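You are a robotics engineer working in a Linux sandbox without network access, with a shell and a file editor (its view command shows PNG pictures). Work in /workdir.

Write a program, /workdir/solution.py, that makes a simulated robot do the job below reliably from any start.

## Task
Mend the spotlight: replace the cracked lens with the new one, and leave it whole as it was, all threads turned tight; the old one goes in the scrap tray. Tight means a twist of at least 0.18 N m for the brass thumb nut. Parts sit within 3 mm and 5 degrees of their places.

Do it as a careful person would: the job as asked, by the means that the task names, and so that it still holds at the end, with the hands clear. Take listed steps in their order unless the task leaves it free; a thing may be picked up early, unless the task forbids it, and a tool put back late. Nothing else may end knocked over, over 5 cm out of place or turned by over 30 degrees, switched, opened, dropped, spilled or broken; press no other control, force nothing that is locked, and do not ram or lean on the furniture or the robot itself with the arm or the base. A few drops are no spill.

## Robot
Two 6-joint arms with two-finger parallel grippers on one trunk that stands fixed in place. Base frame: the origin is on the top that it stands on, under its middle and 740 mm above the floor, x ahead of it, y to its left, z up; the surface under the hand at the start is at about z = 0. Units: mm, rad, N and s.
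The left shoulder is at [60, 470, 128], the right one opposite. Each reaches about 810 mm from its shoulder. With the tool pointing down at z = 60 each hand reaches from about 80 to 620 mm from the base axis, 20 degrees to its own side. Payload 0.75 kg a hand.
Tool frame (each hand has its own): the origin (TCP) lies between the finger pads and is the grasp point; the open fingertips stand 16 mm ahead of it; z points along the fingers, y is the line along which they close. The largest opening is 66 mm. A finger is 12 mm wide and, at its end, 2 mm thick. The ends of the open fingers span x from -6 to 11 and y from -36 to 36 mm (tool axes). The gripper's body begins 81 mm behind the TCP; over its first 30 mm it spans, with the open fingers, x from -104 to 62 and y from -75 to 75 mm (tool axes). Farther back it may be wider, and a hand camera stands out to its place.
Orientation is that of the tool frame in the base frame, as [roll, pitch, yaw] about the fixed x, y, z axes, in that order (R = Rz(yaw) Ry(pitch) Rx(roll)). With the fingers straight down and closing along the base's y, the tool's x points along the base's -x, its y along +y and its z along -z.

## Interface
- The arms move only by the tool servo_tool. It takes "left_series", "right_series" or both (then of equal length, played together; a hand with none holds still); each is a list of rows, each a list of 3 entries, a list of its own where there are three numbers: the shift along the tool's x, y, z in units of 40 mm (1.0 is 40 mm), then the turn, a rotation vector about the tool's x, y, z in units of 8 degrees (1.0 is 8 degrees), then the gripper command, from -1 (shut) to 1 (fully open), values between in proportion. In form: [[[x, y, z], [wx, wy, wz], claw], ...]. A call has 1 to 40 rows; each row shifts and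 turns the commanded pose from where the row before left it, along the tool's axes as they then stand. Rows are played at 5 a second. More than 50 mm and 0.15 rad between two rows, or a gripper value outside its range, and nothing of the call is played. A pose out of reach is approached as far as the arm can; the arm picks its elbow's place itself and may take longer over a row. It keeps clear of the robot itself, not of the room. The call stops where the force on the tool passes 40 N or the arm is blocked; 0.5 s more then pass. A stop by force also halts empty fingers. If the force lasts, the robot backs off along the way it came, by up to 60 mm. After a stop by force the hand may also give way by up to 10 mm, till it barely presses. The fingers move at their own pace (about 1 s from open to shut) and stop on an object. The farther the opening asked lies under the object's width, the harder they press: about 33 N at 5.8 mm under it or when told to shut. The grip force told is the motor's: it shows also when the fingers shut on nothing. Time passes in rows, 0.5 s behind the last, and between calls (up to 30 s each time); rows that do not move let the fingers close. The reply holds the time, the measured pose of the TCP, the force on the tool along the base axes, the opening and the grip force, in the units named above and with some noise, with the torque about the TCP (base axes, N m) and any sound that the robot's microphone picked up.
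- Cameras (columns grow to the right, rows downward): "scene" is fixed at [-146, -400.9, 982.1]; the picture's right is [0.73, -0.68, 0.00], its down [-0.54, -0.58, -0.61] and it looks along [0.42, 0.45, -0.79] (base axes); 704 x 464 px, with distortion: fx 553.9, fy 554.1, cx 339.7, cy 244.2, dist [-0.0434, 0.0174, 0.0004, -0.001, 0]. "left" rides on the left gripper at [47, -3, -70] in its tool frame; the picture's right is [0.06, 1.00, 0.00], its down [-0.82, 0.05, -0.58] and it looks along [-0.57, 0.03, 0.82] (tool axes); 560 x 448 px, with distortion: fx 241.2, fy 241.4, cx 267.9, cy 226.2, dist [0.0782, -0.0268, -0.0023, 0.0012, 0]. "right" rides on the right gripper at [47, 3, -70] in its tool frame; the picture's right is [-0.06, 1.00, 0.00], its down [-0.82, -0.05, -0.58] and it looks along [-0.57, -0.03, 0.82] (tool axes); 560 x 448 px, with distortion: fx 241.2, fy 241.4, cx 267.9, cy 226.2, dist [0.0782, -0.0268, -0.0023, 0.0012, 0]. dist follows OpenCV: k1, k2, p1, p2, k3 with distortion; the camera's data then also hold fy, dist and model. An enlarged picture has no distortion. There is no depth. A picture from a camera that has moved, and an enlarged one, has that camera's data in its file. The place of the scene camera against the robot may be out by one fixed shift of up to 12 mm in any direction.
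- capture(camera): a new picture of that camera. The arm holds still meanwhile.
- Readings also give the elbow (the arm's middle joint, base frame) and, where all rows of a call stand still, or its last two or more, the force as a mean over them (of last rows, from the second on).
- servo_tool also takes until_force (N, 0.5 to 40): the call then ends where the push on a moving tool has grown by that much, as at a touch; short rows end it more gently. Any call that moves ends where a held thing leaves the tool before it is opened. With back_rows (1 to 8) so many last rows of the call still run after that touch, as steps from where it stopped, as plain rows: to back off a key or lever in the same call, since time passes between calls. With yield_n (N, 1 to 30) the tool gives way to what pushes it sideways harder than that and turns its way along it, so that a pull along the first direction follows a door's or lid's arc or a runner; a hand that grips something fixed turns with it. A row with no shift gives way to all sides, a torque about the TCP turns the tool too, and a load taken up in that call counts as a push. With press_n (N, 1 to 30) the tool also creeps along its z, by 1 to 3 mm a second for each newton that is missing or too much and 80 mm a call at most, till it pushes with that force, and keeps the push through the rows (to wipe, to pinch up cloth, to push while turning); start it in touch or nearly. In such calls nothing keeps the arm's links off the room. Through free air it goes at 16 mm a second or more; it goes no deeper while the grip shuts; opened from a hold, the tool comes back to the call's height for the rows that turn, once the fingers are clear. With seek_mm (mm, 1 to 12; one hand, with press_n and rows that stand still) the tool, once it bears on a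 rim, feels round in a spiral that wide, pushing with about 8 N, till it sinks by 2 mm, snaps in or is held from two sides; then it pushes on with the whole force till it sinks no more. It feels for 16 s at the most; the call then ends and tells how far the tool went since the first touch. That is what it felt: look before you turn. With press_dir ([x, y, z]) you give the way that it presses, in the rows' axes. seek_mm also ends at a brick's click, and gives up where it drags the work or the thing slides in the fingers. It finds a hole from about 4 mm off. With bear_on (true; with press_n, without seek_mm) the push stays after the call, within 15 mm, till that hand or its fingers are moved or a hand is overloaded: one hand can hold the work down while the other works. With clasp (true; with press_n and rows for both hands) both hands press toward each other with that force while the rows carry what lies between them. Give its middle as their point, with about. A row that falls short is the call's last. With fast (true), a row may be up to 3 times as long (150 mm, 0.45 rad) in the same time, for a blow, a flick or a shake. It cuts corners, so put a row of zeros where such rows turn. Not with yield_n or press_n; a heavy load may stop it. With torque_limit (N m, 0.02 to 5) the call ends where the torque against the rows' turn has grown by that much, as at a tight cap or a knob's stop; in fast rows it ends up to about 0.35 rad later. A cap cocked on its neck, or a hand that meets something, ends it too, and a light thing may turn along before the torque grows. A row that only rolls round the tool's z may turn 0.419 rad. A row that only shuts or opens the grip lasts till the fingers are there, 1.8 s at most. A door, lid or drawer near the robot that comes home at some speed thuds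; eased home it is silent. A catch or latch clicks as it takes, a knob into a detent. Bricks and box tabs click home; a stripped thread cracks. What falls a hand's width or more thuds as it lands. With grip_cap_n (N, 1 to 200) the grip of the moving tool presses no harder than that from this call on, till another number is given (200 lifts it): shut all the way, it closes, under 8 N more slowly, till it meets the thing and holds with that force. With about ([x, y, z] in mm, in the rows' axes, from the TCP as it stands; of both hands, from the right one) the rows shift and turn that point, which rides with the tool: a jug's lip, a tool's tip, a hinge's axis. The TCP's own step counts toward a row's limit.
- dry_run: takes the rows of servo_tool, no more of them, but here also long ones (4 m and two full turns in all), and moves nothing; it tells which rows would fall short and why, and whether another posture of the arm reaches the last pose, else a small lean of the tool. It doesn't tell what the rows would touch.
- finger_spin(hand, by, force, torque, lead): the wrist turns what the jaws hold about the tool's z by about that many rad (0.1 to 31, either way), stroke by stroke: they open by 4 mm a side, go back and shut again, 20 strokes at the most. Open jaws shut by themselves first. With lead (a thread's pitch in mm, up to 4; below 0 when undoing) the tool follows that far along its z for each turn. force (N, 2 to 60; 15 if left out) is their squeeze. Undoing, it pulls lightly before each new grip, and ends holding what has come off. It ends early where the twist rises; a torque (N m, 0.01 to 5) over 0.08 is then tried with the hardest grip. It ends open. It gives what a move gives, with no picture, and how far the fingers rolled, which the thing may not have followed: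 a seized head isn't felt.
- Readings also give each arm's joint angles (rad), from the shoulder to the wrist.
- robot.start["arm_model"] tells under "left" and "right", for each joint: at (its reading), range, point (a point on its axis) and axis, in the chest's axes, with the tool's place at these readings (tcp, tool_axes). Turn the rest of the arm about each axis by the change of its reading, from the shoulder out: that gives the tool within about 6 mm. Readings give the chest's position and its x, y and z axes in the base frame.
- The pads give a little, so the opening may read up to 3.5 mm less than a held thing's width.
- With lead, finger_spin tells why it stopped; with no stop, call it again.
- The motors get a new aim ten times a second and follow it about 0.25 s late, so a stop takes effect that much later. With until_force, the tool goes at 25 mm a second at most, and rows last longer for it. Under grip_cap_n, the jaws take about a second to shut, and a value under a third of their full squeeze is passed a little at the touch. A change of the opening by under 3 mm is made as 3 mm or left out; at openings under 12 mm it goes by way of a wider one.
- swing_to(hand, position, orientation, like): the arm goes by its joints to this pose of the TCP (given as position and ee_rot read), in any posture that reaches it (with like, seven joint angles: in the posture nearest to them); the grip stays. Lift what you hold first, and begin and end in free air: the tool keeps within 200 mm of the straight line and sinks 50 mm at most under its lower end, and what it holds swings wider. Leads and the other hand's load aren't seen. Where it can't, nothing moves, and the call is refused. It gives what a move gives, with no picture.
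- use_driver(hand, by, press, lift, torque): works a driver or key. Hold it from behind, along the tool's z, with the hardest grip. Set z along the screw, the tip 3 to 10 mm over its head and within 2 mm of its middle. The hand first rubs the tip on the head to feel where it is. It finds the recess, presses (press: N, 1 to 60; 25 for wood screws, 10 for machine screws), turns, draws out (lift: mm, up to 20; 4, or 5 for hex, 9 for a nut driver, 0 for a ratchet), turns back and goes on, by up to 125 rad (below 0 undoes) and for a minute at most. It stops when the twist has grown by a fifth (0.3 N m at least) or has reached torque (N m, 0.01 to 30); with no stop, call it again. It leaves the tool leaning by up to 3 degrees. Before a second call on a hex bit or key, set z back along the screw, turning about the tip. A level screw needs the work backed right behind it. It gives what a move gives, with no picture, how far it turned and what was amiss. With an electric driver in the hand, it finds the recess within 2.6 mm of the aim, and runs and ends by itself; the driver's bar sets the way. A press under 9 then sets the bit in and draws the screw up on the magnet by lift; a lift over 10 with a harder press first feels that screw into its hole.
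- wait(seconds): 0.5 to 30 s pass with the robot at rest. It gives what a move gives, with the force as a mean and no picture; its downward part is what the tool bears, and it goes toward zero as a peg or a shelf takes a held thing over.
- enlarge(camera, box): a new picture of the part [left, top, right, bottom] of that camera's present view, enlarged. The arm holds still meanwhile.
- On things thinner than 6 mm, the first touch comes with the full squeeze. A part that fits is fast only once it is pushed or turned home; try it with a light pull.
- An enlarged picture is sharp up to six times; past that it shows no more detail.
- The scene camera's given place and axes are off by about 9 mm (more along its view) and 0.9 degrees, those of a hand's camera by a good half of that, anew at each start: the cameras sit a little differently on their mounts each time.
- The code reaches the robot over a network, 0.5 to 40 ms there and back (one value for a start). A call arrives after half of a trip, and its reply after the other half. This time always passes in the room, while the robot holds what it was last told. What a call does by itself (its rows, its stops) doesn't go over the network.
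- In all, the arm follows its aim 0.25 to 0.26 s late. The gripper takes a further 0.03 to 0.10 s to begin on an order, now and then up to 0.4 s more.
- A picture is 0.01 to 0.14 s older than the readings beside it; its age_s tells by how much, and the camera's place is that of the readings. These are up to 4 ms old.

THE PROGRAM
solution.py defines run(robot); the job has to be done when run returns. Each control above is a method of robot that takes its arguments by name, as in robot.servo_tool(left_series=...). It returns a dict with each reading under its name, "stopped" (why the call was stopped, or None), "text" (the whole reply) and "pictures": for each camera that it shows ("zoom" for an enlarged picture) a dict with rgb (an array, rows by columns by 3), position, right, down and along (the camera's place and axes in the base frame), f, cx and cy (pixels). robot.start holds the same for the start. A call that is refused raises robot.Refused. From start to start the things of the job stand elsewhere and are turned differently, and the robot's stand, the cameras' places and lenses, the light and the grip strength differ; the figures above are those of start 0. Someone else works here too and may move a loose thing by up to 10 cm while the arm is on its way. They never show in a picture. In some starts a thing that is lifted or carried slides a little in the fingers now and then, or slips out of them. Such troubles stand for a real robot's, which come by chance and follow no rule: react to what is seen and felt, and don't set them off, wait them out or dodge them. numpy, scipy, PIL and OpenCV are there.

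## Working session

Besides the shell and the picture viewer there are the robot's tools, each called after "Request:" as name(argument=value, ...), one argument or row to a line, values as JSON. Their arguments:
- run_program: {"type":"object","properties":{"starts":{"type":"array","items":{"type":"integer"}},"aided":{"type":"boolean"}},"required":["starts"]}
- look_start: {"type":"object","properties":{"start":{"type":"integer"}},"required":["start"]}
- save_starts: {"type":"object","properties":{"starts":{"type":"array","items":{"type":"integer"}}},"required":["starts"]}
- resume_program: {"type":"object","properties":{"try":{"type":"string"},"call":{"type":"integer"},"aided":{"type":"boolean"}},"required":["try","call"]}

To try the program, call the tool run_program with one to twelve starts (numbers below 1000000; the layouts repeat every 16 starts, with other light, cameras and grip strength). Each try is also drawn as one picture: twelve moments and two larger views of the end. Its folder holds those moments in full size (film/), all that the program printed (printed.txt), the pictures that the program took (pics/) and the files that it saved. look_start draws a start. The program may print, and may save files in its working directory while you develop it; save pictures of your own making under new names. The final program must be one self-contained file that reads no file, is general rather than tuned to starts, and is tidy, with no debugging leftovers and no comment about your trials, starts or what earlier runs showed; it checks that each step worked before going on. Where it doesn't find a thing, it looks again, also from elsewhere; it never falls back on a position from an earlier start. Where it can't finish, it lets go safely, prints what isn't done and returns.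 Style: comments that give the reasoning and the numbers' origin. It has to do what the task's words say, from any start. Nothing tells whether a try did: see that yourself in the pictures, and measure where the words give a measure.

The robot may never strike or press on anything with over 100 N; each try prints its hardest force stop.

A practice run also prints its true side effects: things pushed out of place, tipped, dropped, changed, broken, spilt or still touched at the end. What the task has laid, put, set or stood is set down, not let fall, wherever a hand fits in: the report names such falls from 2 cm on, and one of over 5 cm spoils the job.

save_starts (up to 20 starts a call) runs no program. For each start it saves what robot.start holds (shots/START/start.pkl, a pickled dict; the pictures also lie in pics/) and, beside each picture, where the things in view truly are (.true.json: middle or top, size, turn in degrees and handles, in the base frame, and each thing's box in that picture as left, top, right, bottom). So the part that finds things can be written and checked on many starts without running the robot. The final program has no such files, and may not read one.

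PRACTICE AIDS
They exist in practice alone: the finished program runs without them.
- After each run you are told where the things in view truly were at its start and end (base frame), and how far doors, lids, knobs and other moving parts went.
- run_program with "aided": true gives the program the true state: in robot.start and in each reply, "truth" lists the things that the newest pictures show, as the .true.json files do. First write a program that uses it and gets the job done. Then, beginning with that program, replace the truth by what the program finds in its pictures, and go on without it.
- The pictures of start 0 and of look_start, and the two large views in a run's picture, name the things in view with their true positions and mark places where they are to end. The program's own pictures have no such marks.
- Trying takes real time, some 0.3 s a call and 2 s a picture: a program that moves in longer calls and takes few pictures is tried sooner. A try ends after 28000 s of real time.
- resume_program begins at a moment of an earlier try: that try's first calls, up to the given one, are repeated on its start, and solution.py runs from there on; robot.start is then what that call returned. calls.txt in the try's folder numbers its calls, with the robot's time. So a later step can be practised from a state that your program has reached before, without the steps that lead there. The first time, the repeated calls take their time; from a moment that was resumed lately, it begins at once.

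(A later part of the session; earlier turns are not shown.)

```bash
cd /workdir/dev && wc -l src/*.py && cat build.sh && cat src/a_geometry.py src/b_solids.py src/c_parts.py
```

```text
   160 src/a_geometry.py
   127 src/b_solids.py
    37 src/c_parts.py
   127 src/d_fit.py
   141 src/d_search.py
    93 src/e_arm.py
   269 src/f_control.py
   159 src/g_room.py
    47 src/g_turning.py
   391 src/h_job.py
   482 src/i_work.py
  2033 total
#!/bin/bash
# usage: build.sh [extra dev files]
cd /workdir/dev; cat src/*.py > core.py; cat core.py "$@" > /workdir/solution.py; python3 -m py_compile /workdir/solution.py
"""Mend the spotlight."""
import collections
import itertools

import cv2
import numpy as np
from scipy import ndimage
from scipy.spatial.distance import cdist
from scipy.spatial.transform import Rotation

# ---------------------------------------------------------------- poses (4 x 4, mm and rad)

UP = np.array([0., 0., 1.])
DEG = np.pi / 180


def rot(vector):
    return cv2.Rodrigues(np.asarray(vector, float))[0]


def rotvec(R):
    return Rotation.from_matrix(R).as_rotvec()


def frame(R=np.eye(3), p=(0, 0, 0)):
    T = np.eye(4)
    T[:3, :3], T[:3, 3] = R, p
    return T


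def shift(x=0., y=0., z=0.):
    return frame(p=(x, y, z))


def upright(x, y, z=0., yaw=0.):
    return frame(rot(UP * yaw), (x, y, z))


def turned(x=0., y=0., z=0.):
    """A turn by a rotation vector in degrees."""
    return frame(rot(np.array([x, y, z]) * DEG))


def raised(pose, height):
    return shift(z=height) @ pose


def backed(tool, distance):
    return tool @ shift(z=-distance)


def inv(T):
    return frame(T[:3, :3].T, -T[:3, :3].T @ T[:3, 3])


def apply(T, points):
    return np.asarray(points, float) @ T[:3, :3].T + T[:3, 3]


def gap(A, B):
    """Shift and turn, in the outer frame's axes, that take pose A to pose B."""
    return np.r_[B[:3, 3] - A[:3, 3], rotvec(B[:3, :3] @ A[:3, :3].T)]


def moved(T, step):
    """The inverse of gap: pose T after that shift and turn."""
    return frame(rot(step[3:]) @ T[:3, :3], T[:3, 3] + step[:3])


def yaw_of(T):
    return np.arctan2(T[1, 0] - T[0, 1], T[0, 0] + T[1, 1])


def tilt_of(T):
    """Degrees between a pose's z and the vertical."""
    return np.degrees(np.arccos(np.clip(T[2, 2], -1, 1)))


def lean_of(tool):
    """The turn that takes fingers from straight down to where they point."""
    axis = np.cross(-UP, tool[:3, 2])
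    return axis / np.sinc(np.arccos(np.clip(-tool[2, 2], -1, 1)) / np.pi)


def six(mm, degrees):
    """Spread of a pose: three lengths and three angles."""
    return np.r_[np.broadcast_to(mm, 3), np.broadcast_to(degrees, 3) * DEG]


def wrap(angle, period=2 * np.pi):
    return (angle + period / 2) % period - period / 2


def hand_down(x, y, z, yaw=0.):
    """Tool pose with the fingers straight down; at yaw 0 they close along y."""
    return frame(rot(UP * yaw) @ np.diag([-1., 1., -1.]), (x, y, z))


class Picture:
    """A picture with its lens. Whoever took it corrects pose (the camera's) and sets the rest."""

    def __init__(self, data):
        self.rgb = np.asarray(data['rgb'])
        self.f = np.array([data['f'], data.get('fy', data['f'])])
        self.centre = np.array([data['cx'], data['cy']])
        self.dist = np.asarray(data.get('dist', np.zeros(5)), float)
        self.size = np.array(self.rgb.shape[1::-1])
        u, _, v = np.linalg.svd(np.c_[data['right'], data['down'], data['along']])
        self.pose = frame(u @ v, data['position'])
        self.q = self.tool = self.tint = self.slopes = None
        self.smooth = cv2.GaussianBlur(self.rgb.astype(np.float32), (0, 0), 0.7)
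        self.free = np.ones(self.rgb.shape[:2], np.uint8)    # 0 where the fingers hide the view

    def project(self, points):
        """Pixels of world points."""
        X = apply(inv(self.pose), points)
        x, y = (np.clip(X[..., i] / np.maximum(X[..., 2], 1e-3), -10, 10) for i in (0, 1))
        k1, k2, p1, p2, k3 = self.dist
        r2 = np.minimum(x * x + y * y, 2.5)      # the polynomial folds back beyond the corners
        g = 1 + r2 * (k1 + r2 * (k2 + r2 * k3))
        return np.stack([x * g + 2 * p1 * x * y + p2 * (r2 + 2 * x * x),
                         y * g + p1 * (r2 + 2 * y * y) + 2 * p2 * x * y], -1) * self.f + self.centre

    def rays(self, pixels):
        """Unit directions, in the world, through pixels."""
        n = (np.asarray(pixels, float).reshape(-1, 1, 2) - self.centre) / self.f
        n = cv2.undistortPoints(n, np.eye(3), self.dist).reshape(-1, 2)
        d = np.c_[n, np.ones(len(n))] @ self.pose[:3, :3].T
        return d / np.linalg.norm(d, axis=1, keepdims=True)

    def on_level(self, pixels, z):
        """World points at height z that show at these pixels."""
        d, eye = self.rays(pixels), self.pose[:3, 3]
        return eye + d * ((z - eye[2]) / np.minimum(d[:, 2], -1e-3))[:, None]

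    def box(self, points, margin):
        """The part of the picture, [left, top, right, bottom], that holds these world points."""
        u = self.project(points)
        low = np.clip(u.min(0) - margin, 0, self.size - 40)
        return [int(v) for v in np.r_[low, np.clip(u.max(0) + margin, low + 40, self.size)]]

    def shows(self, points, margin=3):
        """Which world points fall inside the picture and beside the fingers."""
        u = self.project(points)
        ok = ((u > margin) & (u < self.size - 1 - margin)).all(-1)
        return ok & (apply(inv(self.pose), points)[..., 2] > 10) & (self.at(self.free, u) > 0)

    def hide(self, points):
        """Leaves out of account what lies within the outline of these world points."""
        cv2.fillConvexPoly(self.free, cv2.convexHull(np.clip(self.project(points), -9999, 9999).astype(np.int32)), 0)
        self.slopes = None

    def at(self, image, pixels):
        i = np.clip(np.round(pixels), 0, self.size - 1).astype(int)
        return image[i[..., 1], i[..., 0]]

    def sample(self, image, points):
        """What an image of the picture's size holds where the world points show."""
        return self.at(image, self.project(points))


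# ---------------------------------------------------------------- solids and their edges

def along(a, b, spacing):
    """Points, with their direction, spread over the line from a to b."""
    a, b = np.asarray(a, float), np.asarray(b, float)
    length = np.linalg.norm(b - a)
    n = int(length / spacing)
    return np.c_[a + ((np.arange(n) + .5) / max(n, 1))[:, None] * (b - a),
                 np.tile((b - a) / length, (n, 1))]


def around(x, y, z, r, spacing):
    """Points, with their direction, spread over a level circle."""
    n = max(12, int(2 * np.pi * r / spacing))
    a = (np.arange(n) + .5) * 2 * np.pi / n
    c, s = np.cos(a), np.sin(a)
    return np.c_[x + r * c, y + r * s, z + 0 * a, -s, c, 0 * a]


def carried(T, edges):
    return np.c_[apply(T, edges[:, :3]), edges[:, 3:] @ T[:3, :3].T]


SKIN = 0.04     # mm that a solid is shrunk by, so that it doesn't hide its own edges


class Block:
    """A box with upright bores (x, y, r). With no spacing it only hides other things."""

    def __init__(self, a, b, bores=(), pose=np.eye(4), spacing=5.):
        self.lo, self.hi = np.minimum(a, b).astype(float), np.maximum(a, b).astype(float)
        self.bores, self.pose = bores, pose
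        lines = [np.zeros((0, 6))]
        for axis in range(3 if spacing else 0):
            for corner in ((0, 0), (0, 1), (1, 0), (1, 1)):
                ends = [np.where(np.insert(corner, axis, end), self.hi, self.lo) for end in (0, 1)]
                lines.append(along(*ends, spacing))
        for x, y, r in bores if spacing else ():
            lines += [around(x, y, z, r, .7 * spacing) for z in (self.lo[2], self.hi[2])]
        self.lines = np.vstack(lines)

    def edges(self, eye):
        return self.lines

    def span(self, eye, rays):
        """Where each ray eye + t * ray enters and leaves."""
        a, b = (self.lo + SKIN - eye) / rays, (self.hi - SKIN - eye) / rays
        return np.minimum(a, b).max(1), np.maximum(a, b).min(1)


class Plate(Block):
    """A dark box with bevelled edges. Of a bevel, the lower edge stands out against what lies
    behind it, and the upper one where the side below it is in view."""

    def __init__(self, a, b, bevel, bores=()):
        super().__init__(a, b, bores, spacing=0)
        self.rims = []
        for axis in (0, 1):
            for way, wall in ((-1, self.lo[axis]), (1, self.hi[axis])):
                def rim(inset, z):
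                    ends = np.array([self.lo + 1, self.hi - 1])
                    ends[:, axis], ends[:, 2] = wall - way * inset, z
                    return along(*ends, 4.)
                facing = np.vstack([rim(bevel, self.hi[2]), rim(0, self.lo[2] + bevel)])
                self.rims.append((axis, way, wall, facing, rim(0, self.hi[2] - bevel)))
        self.lines = np.vstack([self.lines] + [around(x, y, z, r, min(3., r / 2))
                                               for x, y, r in bores for z in (self.lo[2], self.hi[2])])
        self.hi[2] -= bevel

    def edges(self, eye):
        return np.vstack([self.lines] + [facing if way * (eye[axis] - wall) > 0 else far
                                         for axis, way, wall, facing, far in self.rims])


class Tube:
    """An upright cylinder, solid or with a bore."""

    def __init__(self, r, z0, z1, bore=0., pose=np.eye(4), spacing=3.):
        self.r, self.z, self.pose, self.spacing = r, (z0, z1), pose, spacing
        self.bores = [(0, 0, bore)] if bore else []
        self.lines = np.vstack([around(0, 0, z, radius, spacing) for z in self.z for radius in (r, bore) if radius])

    def edges(self, eye):
        distance = np.hypot(eye[0], eye[1])
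        if distance < 1.5 * self.r:
            return self.lines
        flanks = np.arctan2(eye[1], eye[0]) + np.arccos(self.r / distance) * np.array([-1, 1])
        return np.vstack([self.lines] + [
            along(*[(self.r * np.cos(a), self.r * np.sin(a), z) for z in self.z], self.spacing)
            for a in flanks])

    def span(self, eye, rays):
        a, b = (rays[:, :2] ** 2).sum(1), rays[:, :2] @ eye[:2]
        root = np.sqrt(np.maximum(b * b - a * (eye[:2] @ eye[:2] - (self.r - SKIN) ** 2), 0))
        low, high = (self.z[0] + SKIN - eye[2]) / rays[:, 2], (self.z[1] - SKIN - eye[2]) / rays[:, 2]
        return (np.maximum((-b - root) / a, np.minimum(low, high)),
                np.minimum((-b + root) / a, np.maximum(low, high)))


def first_hit(things, eye, points):
    """The share of the way from eye to each point that is free of the things, a list of (solids, pose)."""
    free = np.ones(len(points))
    for solids, pose in things:
        for solid in solids:
            back = inv(pose @ solid.pose)
            start = apply(back, eye)
            rays = apply(back, points) - start
            rays[np.abs(rays) < 1e-9] = 1e-9
            enter, leave = solid.span(start, rays)
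            leave = np.minimum(leave, 1)
            hit = (enter < leave) & (leave > 0)
            for x, y, r in solid.bores:
                off = [np.hypot(*(start[:2] - (x, y) + t[:, None] * rays[:, :2]).T) for t in (enter, leave)]
                hit &= np.maximum(*off) > r + 2 * SKIN
            free[hit] = np.minimum(free, enter)[hit]
    return free


def edges_in_view(picture, things, others=()):
    """World points and directions of the things' edges that the picture should show."""
    eye = picture.pose[:3, 3]
    edges = np.vstack([carried(pose @ solid.pose, solid.edges(apply(inv(pose @ solid.pose), eye)))
                       for solids, pose in things for solid in solids])
    edges = edges[picture.shows(edges[:, :3])]
    return edges[first_hit(list(things) + list(others), eye, edges[:, :3]) == 1]


# ---------------------------------------------------------------- the spotlight's parts
# Sizes are measured from pictures. Each part's origin is the middle of its underside, the body's lies
# on the table, and the studs stand on the y axis.

SIDES = (-1, 1)
STUD_Y, STUD_TOP = 60., 164.
DECK_Z, SEAT_TOP, SHADE_Z, NUT_Z = 125., 131., 148., 152.
TRAY_FLOOR = 4.
THREAD_TOP, PITCH = 158., 1.        # above the thread the stud is a plain pilot; M6

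BODY = [Plate((-42.5, -75, 116.8), (42.5, 75, DECK_Z), 1.1),
        Block((-39, -84.4, 0), (39, 84.4, 4), spacing=8),       # foot plate
        Block((-40, -54, 10), (40, 54, 117), spacing=0),        # housing
        Block((-12, -66, 4), (12, 66, 95), spacing=0),          # yoke
        Tube(31, DECK_Z, SEAT_TOP, bore=27.6, spacing=4),       # the lens's seat
        Tube(19.85, DECK_Z, DECK_Z + .1, spacing=6)]            # reflector
for stud in (shift(y=-STUD_Y), shift(y=STUD_Y)):
    BODY += [Tube(3, DECK_Z, STUD_TOP - 2.4, pose=stud, spacing=2),
             Tube(2, STUD_TOP - .01, STUD_TOP, pose=stud, spacing=1)]

LENS = [Tube(26, 1.2, 16.6)] + [Tube(25, z, z + .1, bore=22.9, spacing=4) for z in (0, 17.8)]     # with bevelled rims

STUD_HOLES = [(0, side * STUD_Y, 3.95) for side in SIDES]
RETAINER = [Block((-27.75, -73.1, 18), (27.75, 73.1, 23), [(0, 0, 21.05)] + STUD_HOLES, spacing=4)]
RETAINER += [Block((-27.75, side * 47.2, 0), (27.75, side * 73.1, 18)) for side in SIDES]

SHADE = [Plate((-27.9, -73.1, 0), (27.9, 73.1, 4), .25, [(0, 0, 22)] + STUD_HOLES)]
for half in (upright(0, 0), upright(0, 0, 0, np.pi)):       # a long flap, a short one and a hinge pin
    SHADE += [Block((-.95, -28.8, 0), (.95, 28.8, 47.3), pose=half @ frame(rot((0, .249, 0)), (26.1, 0, 6))),
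              Block((-19.85, 25.6, 4), (19.85, 28, 29.4), pose=half),
              Tube(.5, -19.7, 19.7, pose=half @ frame(rot((np.pi / 2, 0, 0)), (25.2, 0, 7.25)), spacing=5)]

NUT = [Tube(13, 6, 16.9, spacing=2.5), Tube(7.6, 0, 6), Tube(3.33, -.05, 16.95, spacing=2)]     # head, foot, bore

TRAY = [Block(side * np.array(a), side * np.array(b), pose=shift(z=15), spacing=4) for side in SIDES       # its walls
        for a, b in (((57, -75, -15), (60, 75, 15)), ((-60, 72, -15), (60, 75, 15)))]
```

```bash
cd /workdir/dev && cat src/d_fit.py src/d_search.py
```

```text
# ---------------------------------------------------------------- fitting a pose to edges

def best_of(scored, count):
    """So many of a list of (score, thing), the best first."""
    return sorted(scored, key=lambda entry: -entry[0])[:count]


def edge_directions(picture, edges):
    """Pixels of edge points and the unit direction of the edge there."""
    u = picture.project(edges[:, :3])
    t = picture.project(edges[:, :3] + .1 * edges[:, 3:]) - u
    return u, t / np.maximum(np.linalg.norm(t, axis=1, keepdims=True), 1e-9)


def nearest_edges(picture, u, t, reach):
    """Looks across each edge point for a step in colour: its offset (pixels), weight, normal."""
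    normal = np.c_[-t[:, 1], t[:, 0]]
    steps = np.arange(-int(2.5 * reach + 2), int(2.5 * reach + 2) + .1, .5)
    across = (u[:, None] + steps[:, None] * normal[:, None]).astype(np.float32)
    colour = np.mean([cv2.remap(picture.smooth, across + (k * t[:, None]).astype(np.float32), None,
                                cv2.INTER_LINEAR, borderMode=cv2.BORDER_REPLICATE)
                      for k in range(-2, 3)], axis=0)      # along the edge, against the grain
    slope = np.linalg.norm(colour[:, 2:] - colour[:, :-2], axis=2)
    a, b, c = slope[:, :-2], slope[:, 1:-1], slope[:, 2:]
    place = steps[2:-2] + .25 * (a - c) / np.minimum(a - 2 * b + c, -1e-6)
    # The parts are black, so a step counts by its size against the root of the brightness.
    strength = b * 5 / np.sqrt(colour[:, 2:-2].mean(2) + 4)
    strength = np.where((b > a) & (b >= c) & (strength > .8), np.minimum(strength, 8), 0)
    best = (strength * np.exp(-.5 * (np.clip(place, -99, 99) / reach) ** 2)).argmax(1)
    rows = np.arange(len(u))
    weight = np.minimum(strength[rows, best], 6) / 6
    return np.where(weight > 0, place[rows, best], 0), weight, normal


class Fit:
    """Outcome of fit_edges: the world motion found, how well the edges agree, how sure it is."""

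    def __init__(self, motion, score=0., count=0, information=np.zeros((6, 6))):
        self.motion, self.score, self.count, self.information = motion, score, count, information
    def __repr__(self): return f'fit({self.score:.2f} n{self.count})'  #D


def fit_edges(picture, edges_at, pivot, sigma, reaches):
    """Moves a model till its edges lie on the picture's.

    edges_at(motion) gives the model's visible edges after a world motion. sigma (mm, rad) is how far
    it is likely to be off, about the pivot; reaches are the shrinking search widths in pixels.
    """
    total, prior = np.zeros(6), np.diag(1 / np.asarray(sigma, float) ** 2)
    centre = shift(*pivot)
    motion = np.eye(4)
    for reach in reaches:
        edges = edges_at(motion)
        if len(edges) < 12:
            return Fit(motion)
        points = edges[:, :3]
        u, t = edge_directions(picture, edges)
        offset, weight, normal = nearest_edges(picture, u, t, reach)
        slide = np.stack([((picture.project(points + .01 * axis) - u) * normal).sum(1) * 100
                          for axis in np.eye(3)], 1)
        J = np.c_[slide, np.cross(points - pivot - total[:3], slide)]
        step = np.zeros(6)
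        for _ in range(5):
            w = weight / (1 + ((offset - J @ step) / (.6 * reach)) ** 2) / max(1., reach) ** 2
            information = J.T @ (J * w[:, None])
            step = np.linalg.solve(information + prior, J.T @ (w * offset) - prior @ total)
        total = gap(centre, moved(moved(centre, total), step))
        motion = moved(centre, total) @ inv(centre)
    tolerance = max(.8, .14 * np.median(np.linalg.norm(slide, axis=1)))      # px; knurls aren't in the models
    score = np.mean(weight * np.exp(-.5 * ((offset - J @ step) / tolerance) ** 2))
    return Fit(motion, score, len(edges), information)


def edge_maps(picture, edges):
    """How much more the picture changes across each of 12 directions than across the others,
    with the edge points' pixels and the direction of each."""
    if picture.slopes is None:
        root = np.sqrt(cv2.GaussianBlur(picture.smooth, (0, 0), 1.3) + 4) * 10
        gx, gy = cv2.Sobel(root, -1, 1, 0) / 8, cv2.Sobel(root, -1, 0, 1) / 8
        maps = np.array([np.minimum(np.linalg.norm(gx * np.cos(a) + gy * np.sin(a), axis=2), 5)
                         for a in np.arange(12) * 15 * DEG], np.float32) * picture.free
        picture.slopes = maps - maps.mean(0)
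    u, t = edge_directions(picture, edges)
    return picture.slopes, u, np.round(np.arctan2(t[:, 0], -t[:, 1]) / (15 * DEG)).astype(int) % 12


def slide_search(picture, edges, span):
    """World motion (a turn about the camera) that best lays edges on the picture, within span px,
    and how much speaks for it."""
    if len(edges) < 12:
        return np.eye(4), 0.
    maps, u, bins = edge_maps(picture, edges)
    votes = np.zeros((2 * span + 1,) * 2, np.float32)
    for (x, y), k in zip(np.round(u).astype(int) - span, bins):
        patch = maps[k, max(y, 0):y + len(votes), max(x, 0):x + len(votes)]
        votes[max(-y, 0):, max(-x, 0):][:patch.shape[0], :patch.shape[1]] += patch
    best = np.array(np.unravel_index(votes.argmax(), votes.shape))[::-1] - span
    a, b = picture.rays([u.mean(0), u.mean(0) + best])
    eye = shift(*picture.pose[:3, 3])
    return eye @ frame(rot(np.cross(a, b))) @ inv(eye), votes.max() / np.sqrt(len(u))


def shift_search(picture, edges, reach):
    """The shifts, up to reach mm each way, that best lay edges close to the camera on the picture."""
    maps, _, bins = edge_maps(picture, edges)
    maps = ndimage.gaussian_filter(maps, (0, 2.5, 2.5))     # a step of 1 mm is some 7 px
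    shifts = np.stack(np.meshgrid(*[np.arange(-reach, reach + 1.)] * 3, indexing='ij'), -1)
    votes = sum(picture.sample(maps[k], point + shifts) for point, k in zip(edges[:, :3], bins))
    peaks = votes == ndimage.maximum_filter(votes, 5)
    return [shift(*way) for _, way in best_of(zip(votes[peaks], shifts[peaks]), 6)]


WIDE, NARROW = (8, 6, 4, 3, 2, 1.5, 1.2, 1), (3, 2, 1.5, 1.2, 1)


def fit_things(picture, things, pivot, sigma, reaches=NARROW, others=(), span=0):
    """Fits things, a list of (solids, pose) that move as one; others only hide them."""
    first = slide_search(picture, edges_in_view(picture, things, others), span)[0] if span else np.eye(4)

    def edges_at(motion):
        return edges_in_view(picture, [(s, motion @ first @ pose) for s, pose in things], others)

    fit = fit_edges(picture, edges_at, apply(first, pivot), sigma, reaches)
    fit.motion = fit.motion @ first
    return fit



# ---------------------------------------------------------------- finding things by colour and outline

def grid(xs, ys, z=0.):
    """Points [i, j] at xs[i], ys[j]."""
    return np.stack(np.broadcast_arrays(np.asarray(xs)[:, None], np.asarray(ys)[None], z), -1).astype(float)


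def chroma(picture):
    """Log of red and of blue over green: shadows leave it alone and a colour cast only shifts it."""
    colour = np.log(cv2.GaussianBlur(picture.smooth, (0, 0), 1.) + 3)
    return colour[..., [0, 2]] - colour[..., [1]]


def table_chroma(picture):
    """The commonest colour among the greener part of the top in front of the robot."""
    points = grid(np.arange(40, 600, 12), np.arange(-560, 560, 12)).reshape(-1, 3)
    values = picture.sample(chroma(picture), points[picture.shows(points)])
    values = values[values.sum(1) <= np.percentile(values.sum(1), 60)]
    near = np.linalg.norm(values[::5, None] - values, axis=2) < .06
    return values[near[near.sum(1).argmax()]].mean(0)


# Each of these marks the pixels of one kind. tint is the chroma less the table's: about (.3, .15) for
# what is grey, black or white, with much less blue for yellow and brown, and over 1 in red for the tray.

def is_table(picture):
    return np.linalg.norm(picture.tint, axis=2) < .14


def is_object(picture):
    return ~is_table(picture) & ~is_red(picture)


def is_red(picture):
    return picture.tint[..., 0] > .9


def is_bright(picture):
    red = picture.smooth[..., 0]
    return is_object(picture) & (red > 1.3 * np.percentile(red[is_table(picture)], 75))


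def is_brass(picture):
    """Yellow, or so bright that no colour is left. The cracked lens's brown comes to 0.7."""
    return is_bright(picture) | (picture.tint @ (1, -1) > .8) & ~is_red(picture)


def outline_search(picture, part, z, middle, reach):
    """Likely poses of a part that stands at height z, best first, as (score, pose).

    The picture is laid flat at the height of the part's face. A score of 1 means that the face has the
    part's colour all over, and a band round it nowhere.
    """
    cell = max(2., part.radius / 30)
    half = int((part.radius + 12) / cell) + 1
    span = np.arange(-int(reach / cell) - half, int(reach / cell) + half + 1) * cell
    points = grid(middle[0] + span, middle[1] + span, z + part.face_z)
    evidence = np.where(picture.sample(part.colour(picture), points), 1, -1) * picture.shows(points)
    local = grid(*[np.arange(-half, half + 1) * cell] * 2)
    yaws = [0.] if part.round else np.arange(-90, 90, 5) * DEG
    scores = []
    for yaw in yaws:
        face = part.face(*np.moveaxis(apply(upright(0, 0, 0, -yaw), local)[..., :2], -1, 0))
        ring = ndimage.binary_dilation(face, iterations=round(10 / cell)) & ~ndimage.binary_dilation(face)
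        scores.append(cv2.filter2D(evidence.astype(np.float32), -1, (face / face.sum() - ring / ring.sum()) / 2,
                                   borderType=cv2.BORDER_CONSTANT))
    best, turn = np.max(scores, 0), np.argmax(scores, 0)
    peaks = (best == ndimage.maximum_filter(best, 15)) & (best > .25)
    peaks &= np.hypot(span[:, None], span) <= reach
    found = [(best[i, j], upright(*points[i, j, :2], z, yaws[turn[i, j]])) for i, j in np.argwhere(peaks)]
    return best_of(found, 12)


def disc(radius):
    return lambda x, y: np.hypot(x, y) < radius


def oblong(half_x, half_y, bore=-1.):
    return lambda x, y: (abs(x) < half_x) & (abs(y) < half_y) & (np.hypot(x, y) > bore)


class Part:
    """A thing of the job.

    face(x, y) marks the level face, face_z above its underside, by which it is looked for.
    To be fitted it is gripped where it is width wide, with the TCP grip_z above its underside and
    turned by grip_yaw (None: any way). seat is its pose in the spotlight, and depth how far it sinks
    there from where it could first catch. tipped lists the turns from upright to the other ways in which
    it can lie, and pinches the places where it can then be gripped: (a pose that closes along y, width).
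    """

    def __init__(self, name, solids, size, face, face_z, colour=is_object, width=0., grip_z=0., grip_yaw=None,
                 seat=None, depth=0., tipped=(), pinches=()):
        self.name, self.solids, self.size = name, solids, np.array(size, float)
        self.face, self.face_z, self.colour = face, face_z, colour
        self.width, self.grip_z, self.grip_yaw, self.pinches = width, grip_z, grip_yaw, pinches
        self.seat, self.depth, self.seated = seat, depth, seat is not None
        self.round = size[0] == size[1]
        self.radius = size[0] / 2 if self.round else np.hypot(size[0], size[1]) / 2
        self.outline = np.vstack([apply(solid.pose, solid.edges(np.zeros(3))[:, :3]) for solid in solids])
        self.rests = np.array([np.eye(4)] + [raised(turn, -self.bottom(turn)) for turn in tipped])
        self.pose = self.held = None        # where it lies loose, or where it is in the tool frame
        self.last = None                    # where it went missing

    def corners(self, pose):
        return apply(pose, list(itertools.product(*[(-s / 2, s / 2) for s in self.size[:2]], (0, self.size[2]))))

    def middle(self, pose):
        return apply(pose, (0, 0, self.face_z))

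    def centre(self, pose):
        return apply(pose, (0, 0, self.size[2] / 2))

    def bottom(self, pose):
        return apply(pose, self.outline)[:, 2].min()

    def lies(self):
        """The ways in which it can lie on a level, turned in steps that an edge fit can bridge."""
        yaws = np.arange(0, 360, 15 if self.round else 10)
        return np.array([turned(z=yaw) @ rest for rest in self.rests
                         for yaw in (yaws if abs(rest[2, 2]) < .99 else [0] if self.round else yaws[yaws < 180])])

    def leans(self):
        """The ways in which it can lean on something. A half turn about its z changes nothing."""
        tilts = [turned(y=tilt) @ turned(z=spin) for tilt in range(18, 180, 18) for spin in
                 np.linspace(0, 180, 1 if self.round else round(10 * np.sin(tilt * DEG)), endpoint=False)]
        return np.array([turned(z=yaw) @ raised(tilt, -self.bottom(tilt)) for tilt in tilts for yaw in range(0, 360, 10)])

    def stands(self, pose):
        """Whether that is upright on the table."""
        return tilt_of(pose) < 8 and pose[2, 3] < 10

    def settle(self):
        """A picture tells distance only to a few mm, so what is about as low as the table lies on it."""
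        if self.bottom(self.pose) < 7:
            self.pose = raised(self.pose, -self.bottom(self.pose))

    def lose(self, pose):
        self.last, self.pose, self.seated = pose, None, False
```

```bash
cd /workdir/dev && cat src/e_arm.py src/f_control.py
```

```text
# ---------------------------------------------------------------- an arm and its hand camera

JOINTS = [0, 1, 3, 4, 5, 6]     # of the seven readings, the third is no joint

# A finger's outline in the tool frame, y counted from half the opening.
TIP_NEAR, TIP_BACK, TIP_FAR = (8.2, 0., 17.1), (8., 1.5, 17.7), (-1.6, -.1, 17.)
ROOT_FAR, ROOT_BACK = (-15.4, 3.7, -20.), (13.6, 13.4, -10.)
TIP_PIVOT = np.array([0., 0., 10.])


def finger_points(points, width, side):
    return (np.array(points, float) + (0, width / 2, 0)) * (1, side, 1)


def finger_edges(width):
    lines = [(TIP_NEAR, TIP_FAR, .8), (TIP_FAR, ROOT_FAR, 1.3), (TIP_BACK, ROOT_BACK, 1.3)]
    return np.vstack([along(*finger_points([a, b], width, side), spacing)[1:-1]
                      for a, b, spacing in lines for side in SIDES])


def fit_fingers(picture, width):
    """Where the fingers are seen to be, in a picture whose pose is given in the tool frame."""
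    edges = finger_edges(width)

    def fit_from(first):
        def edges_at(motion):
            shown = carried(motion @ first, edges)
            return shown[picture.shows(shown[:, :3])]

        fit = fit_edges(picture, edges_at, apply(first, TIP_PIVOT), six(4., 2.), WIDE[1:])
        fit.motion = fit.motion @ first
        return fit

    # The camera sits some 5 mm off its given place, and up to 20 mm along its view.
    return max(map(fit_from, shift_search(picture, edges, 23)), key=lambda fit: fit.score)


def finger_mask(picture, width):
    """Marks what the fingers and their carriages cover of a hand camera's picture."""
    outline = [TIP_BACK, TIP_NEAR, TIP_FAR, ROOT_FAR, (-24, 5, -48), (-24, 5, -95), (-24, 70, -95), (17, 70, -26),
               (16.5, 19.5, -24)]
    for side in SIDES:
        corners = finger_points(outline, width, side)
        rim = np.linspace(corners, np.roll(corners, -1, 0), 8, axis=1).reshape(-1, 3)
        pixels = np.round(np.clip(picture.project(apply(picture.tool, rim)), -9999, 9999)).astype(np.int32)
        cv2.fillPoly(picture.free, [pixels], 0)
        cv2.polylines(picture.free, [pixels], True, 0, 7)


class Chain:
    """Forward and inverse kinematics from robot.start['arm_model']."""

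    def __init__(self, start, side):
        model = start['arm_model'][side]
        self.at, self.range, self.point, axis = (np.array(model[k], float)[JOINTS]
                                                 for k in ('at', 'range', 'point', 'axis'))
        self.axis = axis / np.linalg.norm(axis, axis=1, keepdims=True)
        self.chest = shift(*start['chest position'])
        u, _, v = np.linalg.svd(np.array(model['tool_axes']).T)
        self.tcp = frame(u @ v, model['tcp'])

    def forward(self, q):
        """The tool's pose, and each joint's axis and a point on it."""
        T, axes, points = self.chest, [], []
        for axis, point, angle in zip(self.axis, self.point, q - self.at):
            axes.append(T[:3, :3] @ axis)
            points.append(apply(T, point))
            R = rot(axis * angle)
            T = T @ frame(R, point - R @ point)
        return T @ self.tcp, np.array(axes), np.array(points)

    def jacobian(self, q, point=None):
        T, axes, points = self.forward(q)
        return np.c_[np.cross(axes, (T[:3, 3] if point is None else point) - points), axes].T

    def inverse(self, T, q):
        """Joint angles near q that reach T, or None."""
        for _ in range(30):
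            error = gap(self.forward(q)[0], T)
            if np.abs(error[:3]).max() < .01 and np.abs(error[3:]).max() < 1e-4:
                return q
            step = np.linalg.lstsq(self.jacobian(q), error, rcond=None)[0]
            q = q + step * min(1, .4 / np.abs(step).max())
        return None

    def weights(self, q):
        """Torque (N m) of the arm's weight at each joint, for links of about 0.8 kg each."""
        T, axes, points = self.forward(q)
        links = [(1, (points[1] + points[2]) / 2), (3, points[3]), (5, apply(T, (0, 0, -110)))]
        return np.array([sum(axes[j] @ np.cross(middle - points[j], -8e-3 * UP)
                             for last, middle in links if j <= last) for j in range(6)])



class Mishap(Exception):
    """A step went wrong and may be tried again."""


class Trouble(Exception):
    """The job can't be finished."""


# The arm's lengths are those of robot.start['arm_model'].
UPPER_ARM, FOREARM, HAND = 306., 300., 200.
REACH = UPPER_ARM + FOREARM - 16    # shoulder to wrist, with some left for corrections
NEAREST = 170.                      # shoulder to wrist, seen from above
WOUND = 2.8                         # rad that the wrist is rolled either way; its stops are at 3.05
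OPEN = 66.
SPOT_PIVOT = np.array([0., 0., 150.])


class Arm:
    """One arm. Its readings come from the motors and are off by some mm and degrees, so it learns
    its errors from pictures of the spotlight and of its own fingers. Poses called true include them."""

    # Likely size of the errors: joint zeros, sag (rad per N m), camera mount, spotlight's x, y and yaw.
    PRIOR = np.r_[np.array([.3, 1.5, 1.5, 2.5, 2.5, 2.5]) * DEG, [.004] * 4, six(6., .5), [30, 30, 10 * DEG]]

    def __init__(self, robot, side):
        self.robot, self.side = robot, side
        self.chain = Chain(robot.start, side)
        self.shoulder = self.chain.forward(self.chain.at)[2][1]
        self.errors, self.spot_guess, self.sightings = np.zeros(19), np.eye(4), []
        self.origin = np.eye(4)
        self.claw, self.load, self.gripped = 1., None, 0.
        self.take(robot.start)
        self.aim = self.read.copy()     # the commanded pose, in the readings' terms
        self.home = self.tool
        self.view = Picture(robot.start['pictures'][side])
        self.told_mount = inv(self.read) @ self.view.pose
        self.table = table_chroma(self.view)
        self.prepare(self.place(self.view))

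    # -- readings

    def take(self, reply):
        self.reply = reply
        self.read = self.origin @ frame(Rotation.from_euler('xyz', reply[self.side + '_ee_rot']).as_matrix(),
                                        reply[self.side + '_position'])
        # Joint angles and pose are both rounded; together they are finer than either.
        q = np.array(reply[self.side + '_joint angles'])[JOINTS]
        J = self.chain.jacobian(q)
        JW = J.T / six(.1, .04) ** 2
        self.q = q + np.linalg.solve(JW @ J + np.eye(6) / 6e-4 ** 2, JW @ gap(self.chain.forward(q)[0], self.read))
        self.width = reply[self.side + '_width']
        self.force, self.moment = (np.array(reply[self.side + k]) for k in ('_wrist_force', '_moment'))

    def slack(self, weights):
        return self.errors[:6] + np.r_[0, self.errors[6:10], 0] * weights

    def tool_at(self, q):
        return self.chain.forward(q + self.slack(self.chain.weights(q)))[0]

    @property
    def tool(self):
        return self.tool_at(self.q)

    @property
    def height(self):
        return self.tool[2, 3]

    @property
    def mount(self):
        return moved(self.told_mount, self.errors[10:16])

    @property
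    def spot(self):
        x, y, yaw = self.errors[16:]
        return moved(self.spot_guess, np.array([x, y, 0, 0, 0, yaw]))

    def bearing(self, point):
        """The yaw at which the wrist is unrolled over that point."""
        return np.arctan2(point[1] - self.shoulder[1], point[0] - self.shoulder[0])

    def rolled(self, point, roll):
        return hand_down(*point, self.bearing(point) - roll)

    def posture(self, poses):
        """For tool poses: the wrist, the elbow, the wrist's roll, and the mm left before the arm gets
        to one of its limits. The roll grows as the tool turns clockwise, seen from above."""
        ahead, across = poses[:, :3, 2], poses[:, :3, 1]
        wrist = poses[:, :3, 3] - HAND * ahead
        length = np.linalg.norm(wrist - self.shoulder, axis=1, keepdims=True)
        out = (wrist - self.shoulder) / length
        up = UP - out * out[:, 2:]
        up /= np.linalg.norm(up, axis=1, keepdims=True) + 1e-9
        run = (length ** 2 + UPPER_ARM ** 2 - FOREARM ** 2) / (2 * length)
        elbow = self.shoulder + run * out + np.sqrt(np.maximum(UPPER_ARM ** 2 - run ** 2, 0)) * up
        hinge = np.cross(wrist - elbow, ahead)
        bend = np.arctan2(np.linalg.norm(hinge, axis=1), ((wrist - elbow) * ahead).sum(1))
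        roll = np.arctan2((np.cross(hinge, across) * ahead).sum(1), (hinge * across).sum(1))
        # The wrist bends by 2.2 rad at most. Nearly straight or bent back, it would spin the forearm.
        twist = np.arctan2(np.hypot(hinge[:, 2], (hinge * out).sum(1)), (hinge * np.cross(UP, out)).sum(1))
        leeway = np.min([2.5 * (REACH - length[:, 0]), np.linalg.norm((wrist - self.shoulder)[:, :2], axis=1) - NEAREST,
                         200 * (WOUND + .05 - abs(roll)), 500 * (2.14 - bend), 150 * (bend - .5), 60 * (2 - twist)], 0)
        return wrist, elbow, roll, leeway

    def roll_at(self, pose):
        return self.posture(pose[None])[2][0]

    def reaches(self, pose):
        return self.posture(pose[None])[3][0] > 0

    # -- calibration

    def learn(self, picture, seen, fit, on_arm):
        """Adds a sighting (the pose seen of the spotlight's or the fingers' pivot) and solves anew."""
        floor = six(.25, (.15, .25, .1)) if on_arm else six(.05, .1)     # what the models leave unexplained
        spread = np.linalg.inv(fit.information + np.diag(six(30., 20.) ** -2)) + np.diag(floor ** 2)
        self.sightings.append((picture.q if on_arm else None, self.chain.weights(picture.q),
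                               inv(picture.pose) @ seen, np.linalg.inv(spread)))
        for _ in range(3):
            A = np.diag(self.PRIOR ** -2.)
            b = -A @ self.errors
            for sighting in self.sightings:
                miss, J = self.miss(*sighting[:3])
                weight = sighting[3] / max(1., np.sqrt(miss @ sighting[3] @ miss) / 4)     # outliers count less
                A += J.T @ weight @ J
                b -= J.T @ weight @ miss
            self.errors += np.linalg.solve(A, b)

    def miss(self, q, weights, seen):
        """How far a sighting lies from where it should, and how that changes with the errors."""
        J = np.zeros((6, 19))
        if q is None:
            tool, expected = np.eye(4), shift(*TIP_PIVOT)
        else:
            q = q + self.slack(weights)
            tool, expected = self.chain.forward(q)[0], self.spot @ shift(*SPOT_PIVOT)
            J[:, :6] = self.chain.jacobian(q, expected[:3, 3])
            J[:, 6:10] = J[:, 1:5] * weights[1:5]
            J[(0, 1, 5), (16, 17, 18)] = -1
        camera, axes = tool @ self.mount, tool[:3, :3]
        J[:3, 10:13] = J[3:, 13:16] = axes
        J[:3, 13:16] = np.cross(axes.T, expected[:3, 3] - camera[:3, 3]).T
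        return gap(expected, camera @ seen), J

    def adopt(self, spot):
        """Shifts this arm's world so that the spotlight stands where the other arm has it."""
        motion = spot @ inv(self.spot)
        self.origin, self.chain.chest, self.aim = (motion @ T for T in (self.origin, self.chain.chest, self.aim))
        self.shoulder, self.spot_guess, self.errors[16:] = apply(motion, self.shoulder), spot, 0
        self.take(self.reply)

    def learn_fingers(self):
        """The fingers' edges tie the camera to the tool."""
        picture = self.look(apply(self.tool, finger_edges(self.width)[:, :3]), 45)
        picture.pose, picture.free[:] = self.mount, 1
        fit = fit_fingers(picture, self.width)
        log('fingers', self.side, fit, gap(shift(*TIP_PIVOT), fit.motion @ shift(*TIP_PIVOT)) * KK)  #D
        keep('fingers', picture, S=fit.motion, width=self.width)  #D
        if fit.score > .8:
            self.learn(picture, fit.motion @ shift(*TIP_PIVOT), fit, False)
        return fit.score > .8

    # -- pictures

    def look(self, points=None, margin=10):
        """A picture of the hand camera, enlarged round the world points if there are any."""
        self.take(self.robot.wait(seconds=.5))      # the picture is older than the readings
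        if points is not None:
            box = self.view.box(apply(self.view.pose @ inv(self.tool @ self.mount), points), margin)
            return self.prepare(self.place(Picture(self.robot.enlarge(camera=self.side, box=box)['pictures']['zoom'])))
        picture = self.prepare(self.place(Picture(self.robot.capture(camera=self.side)['pictures'][self.side])))
        if self.load:
            picture.hide(apply(self.tool @ self.load.held, self.load.outline))
        return picture

    def place(self, picture):
        picture.q = self.q if picture.q is None else picture.q
        picture.tool = self.tool_at(picture.q)
        picture.pose = picture.tool @ self.mount
        return picture

    def prepare(self, picture):
        finger_mask(picture, self.width)
        picture.tint = chroma(picture) - self.table
        return picture

    # -- motion

    def play(self, aims, step=25., turn=.12, **options):
        """Sends the command straight through the aims, step mm or turn rad a row at most.
        False if one of the options ended the call."""
        rows = []
        for aim in aims:
            way = gap(self.aim, aim)
            count = int(np.ceil(max(1, np.linalg.norm(way[:3]) / step, np.linalg.norm(way[3:]) / turn)))
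            for _ in range(count):
                ahead = moved(self.aim, way / count)
                local = inv(self.aim) @ ahead
                rows.append([(local[:3, 3] / 40).tolist(), (rotvec(local[:3, :3]) / (8 * DEG)).tolist(), self.claw])
                self.aim = ahead
        for first in range(0, len(rows), 40):
            try:
                self.take(self.robot.servo_tool(**{self.side + '_series': rows[first:first + 40]}, **options))
            except self.robot.Refused:
                self.aim = self.read.copy()
                raise
            if self.reply['stopped']:
                self.aim = self.read.copy()
            if self.load and self.width < max(self.gripped - 7, self.gripped / 2):
                part, self.load = self.load, None
                part.lose(self.tool @ part.held)
                raise Mishap(f'the {part.name} has left the fingers')
            if self.reply['stopped']:
                if not options:
                    raise Mishap('a move was stopped: ' + str(self.reply['stopped']))
                return False
        return True

    def go(self, poses, step=25.):
        """Moves through true poses; friction leaves it a few mm off the last."""
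        aims, q = [], self.q
        for pose in poses:
            q = self.chain.inverse(pose, q)
            if q is None:
                raise Mishap('a pose is out of reach')
            aims.append(self.chain.forward(q - self.slack(self.chain.weights(q)))[0])
        self.play(aims, step)
        # The command itself is never told. Friction pulls now this way, now that, so on average the
        # arm comes to rest on it.
        self.aim = moved(self.aim, .2 * gap(self.aim, self.read))

    def nudge(self, way, step=4., **options):
        """Shifts the command by a world shift, and a turn if there is one."""
        return self.play([moved(self.aim, np.r_[way, np.zeros(6 - len(way))])], step, **options)

    def glide(self, pose, stages=(.5, .65, 1.)):
        """Goes ahead to a true pose in stages, each making up for most of what it is off to the side.
        Joints that stick follow small corrections only while they are on the move anyway."""
        for share in stages:
            way = gap(self.tool, pose)
            ahead = pose[:3, 2] * (way[:3] @ pose[:3, 2])
            self.nudge(np.r_[share * ahead + .8 * (way[:3] - ahead), .7 * way[3:]], 5.)
        return gap(self.tool, pose)

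    def sink(self, floor, step=2.5):
        """Goes on down till the tool bears on something; False if it gets to floor without that."""
        stalled = 0.
        while self.height > floor:
            before = self.height
            self.nudge(-step * UP)
            stalled = max(0., stalled + step - 1.5 * (before - self.height))
            log('      sink', self.tool[:3, 3], round(stalled, 1), self.force)  #D
            # Friction alone reads up to about 5 N; each mm of stall presses with some 3 N.
            if self.force[2] > 20 or stalled > (1.5 if self.force[2] > 9 else 4 if self.force[2] > 5 else 8):
                return True
        return False

    def rise(self, height, step=8.):
        self.nudge(max(0., height - self.height) * UP, step)

    def roll(self, angle, way=(0, 0, 0), turn=.4, **options):
        """Rolls about the tool's z, clockwise from above if positive, while shifting by way."""
        return self.play([shift(*np.multiply(way, k / 2)) @ self.aim @ upright(0, 0, 0, angle * k / 2)
                          for k in (1, 2)], 25., turn, **options)

    def grip(self, width, **options):
        self.claw = float(np.clip(2 * width / OPEN - 1, -1, 1))
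        self.play([self.aim], **options)
```

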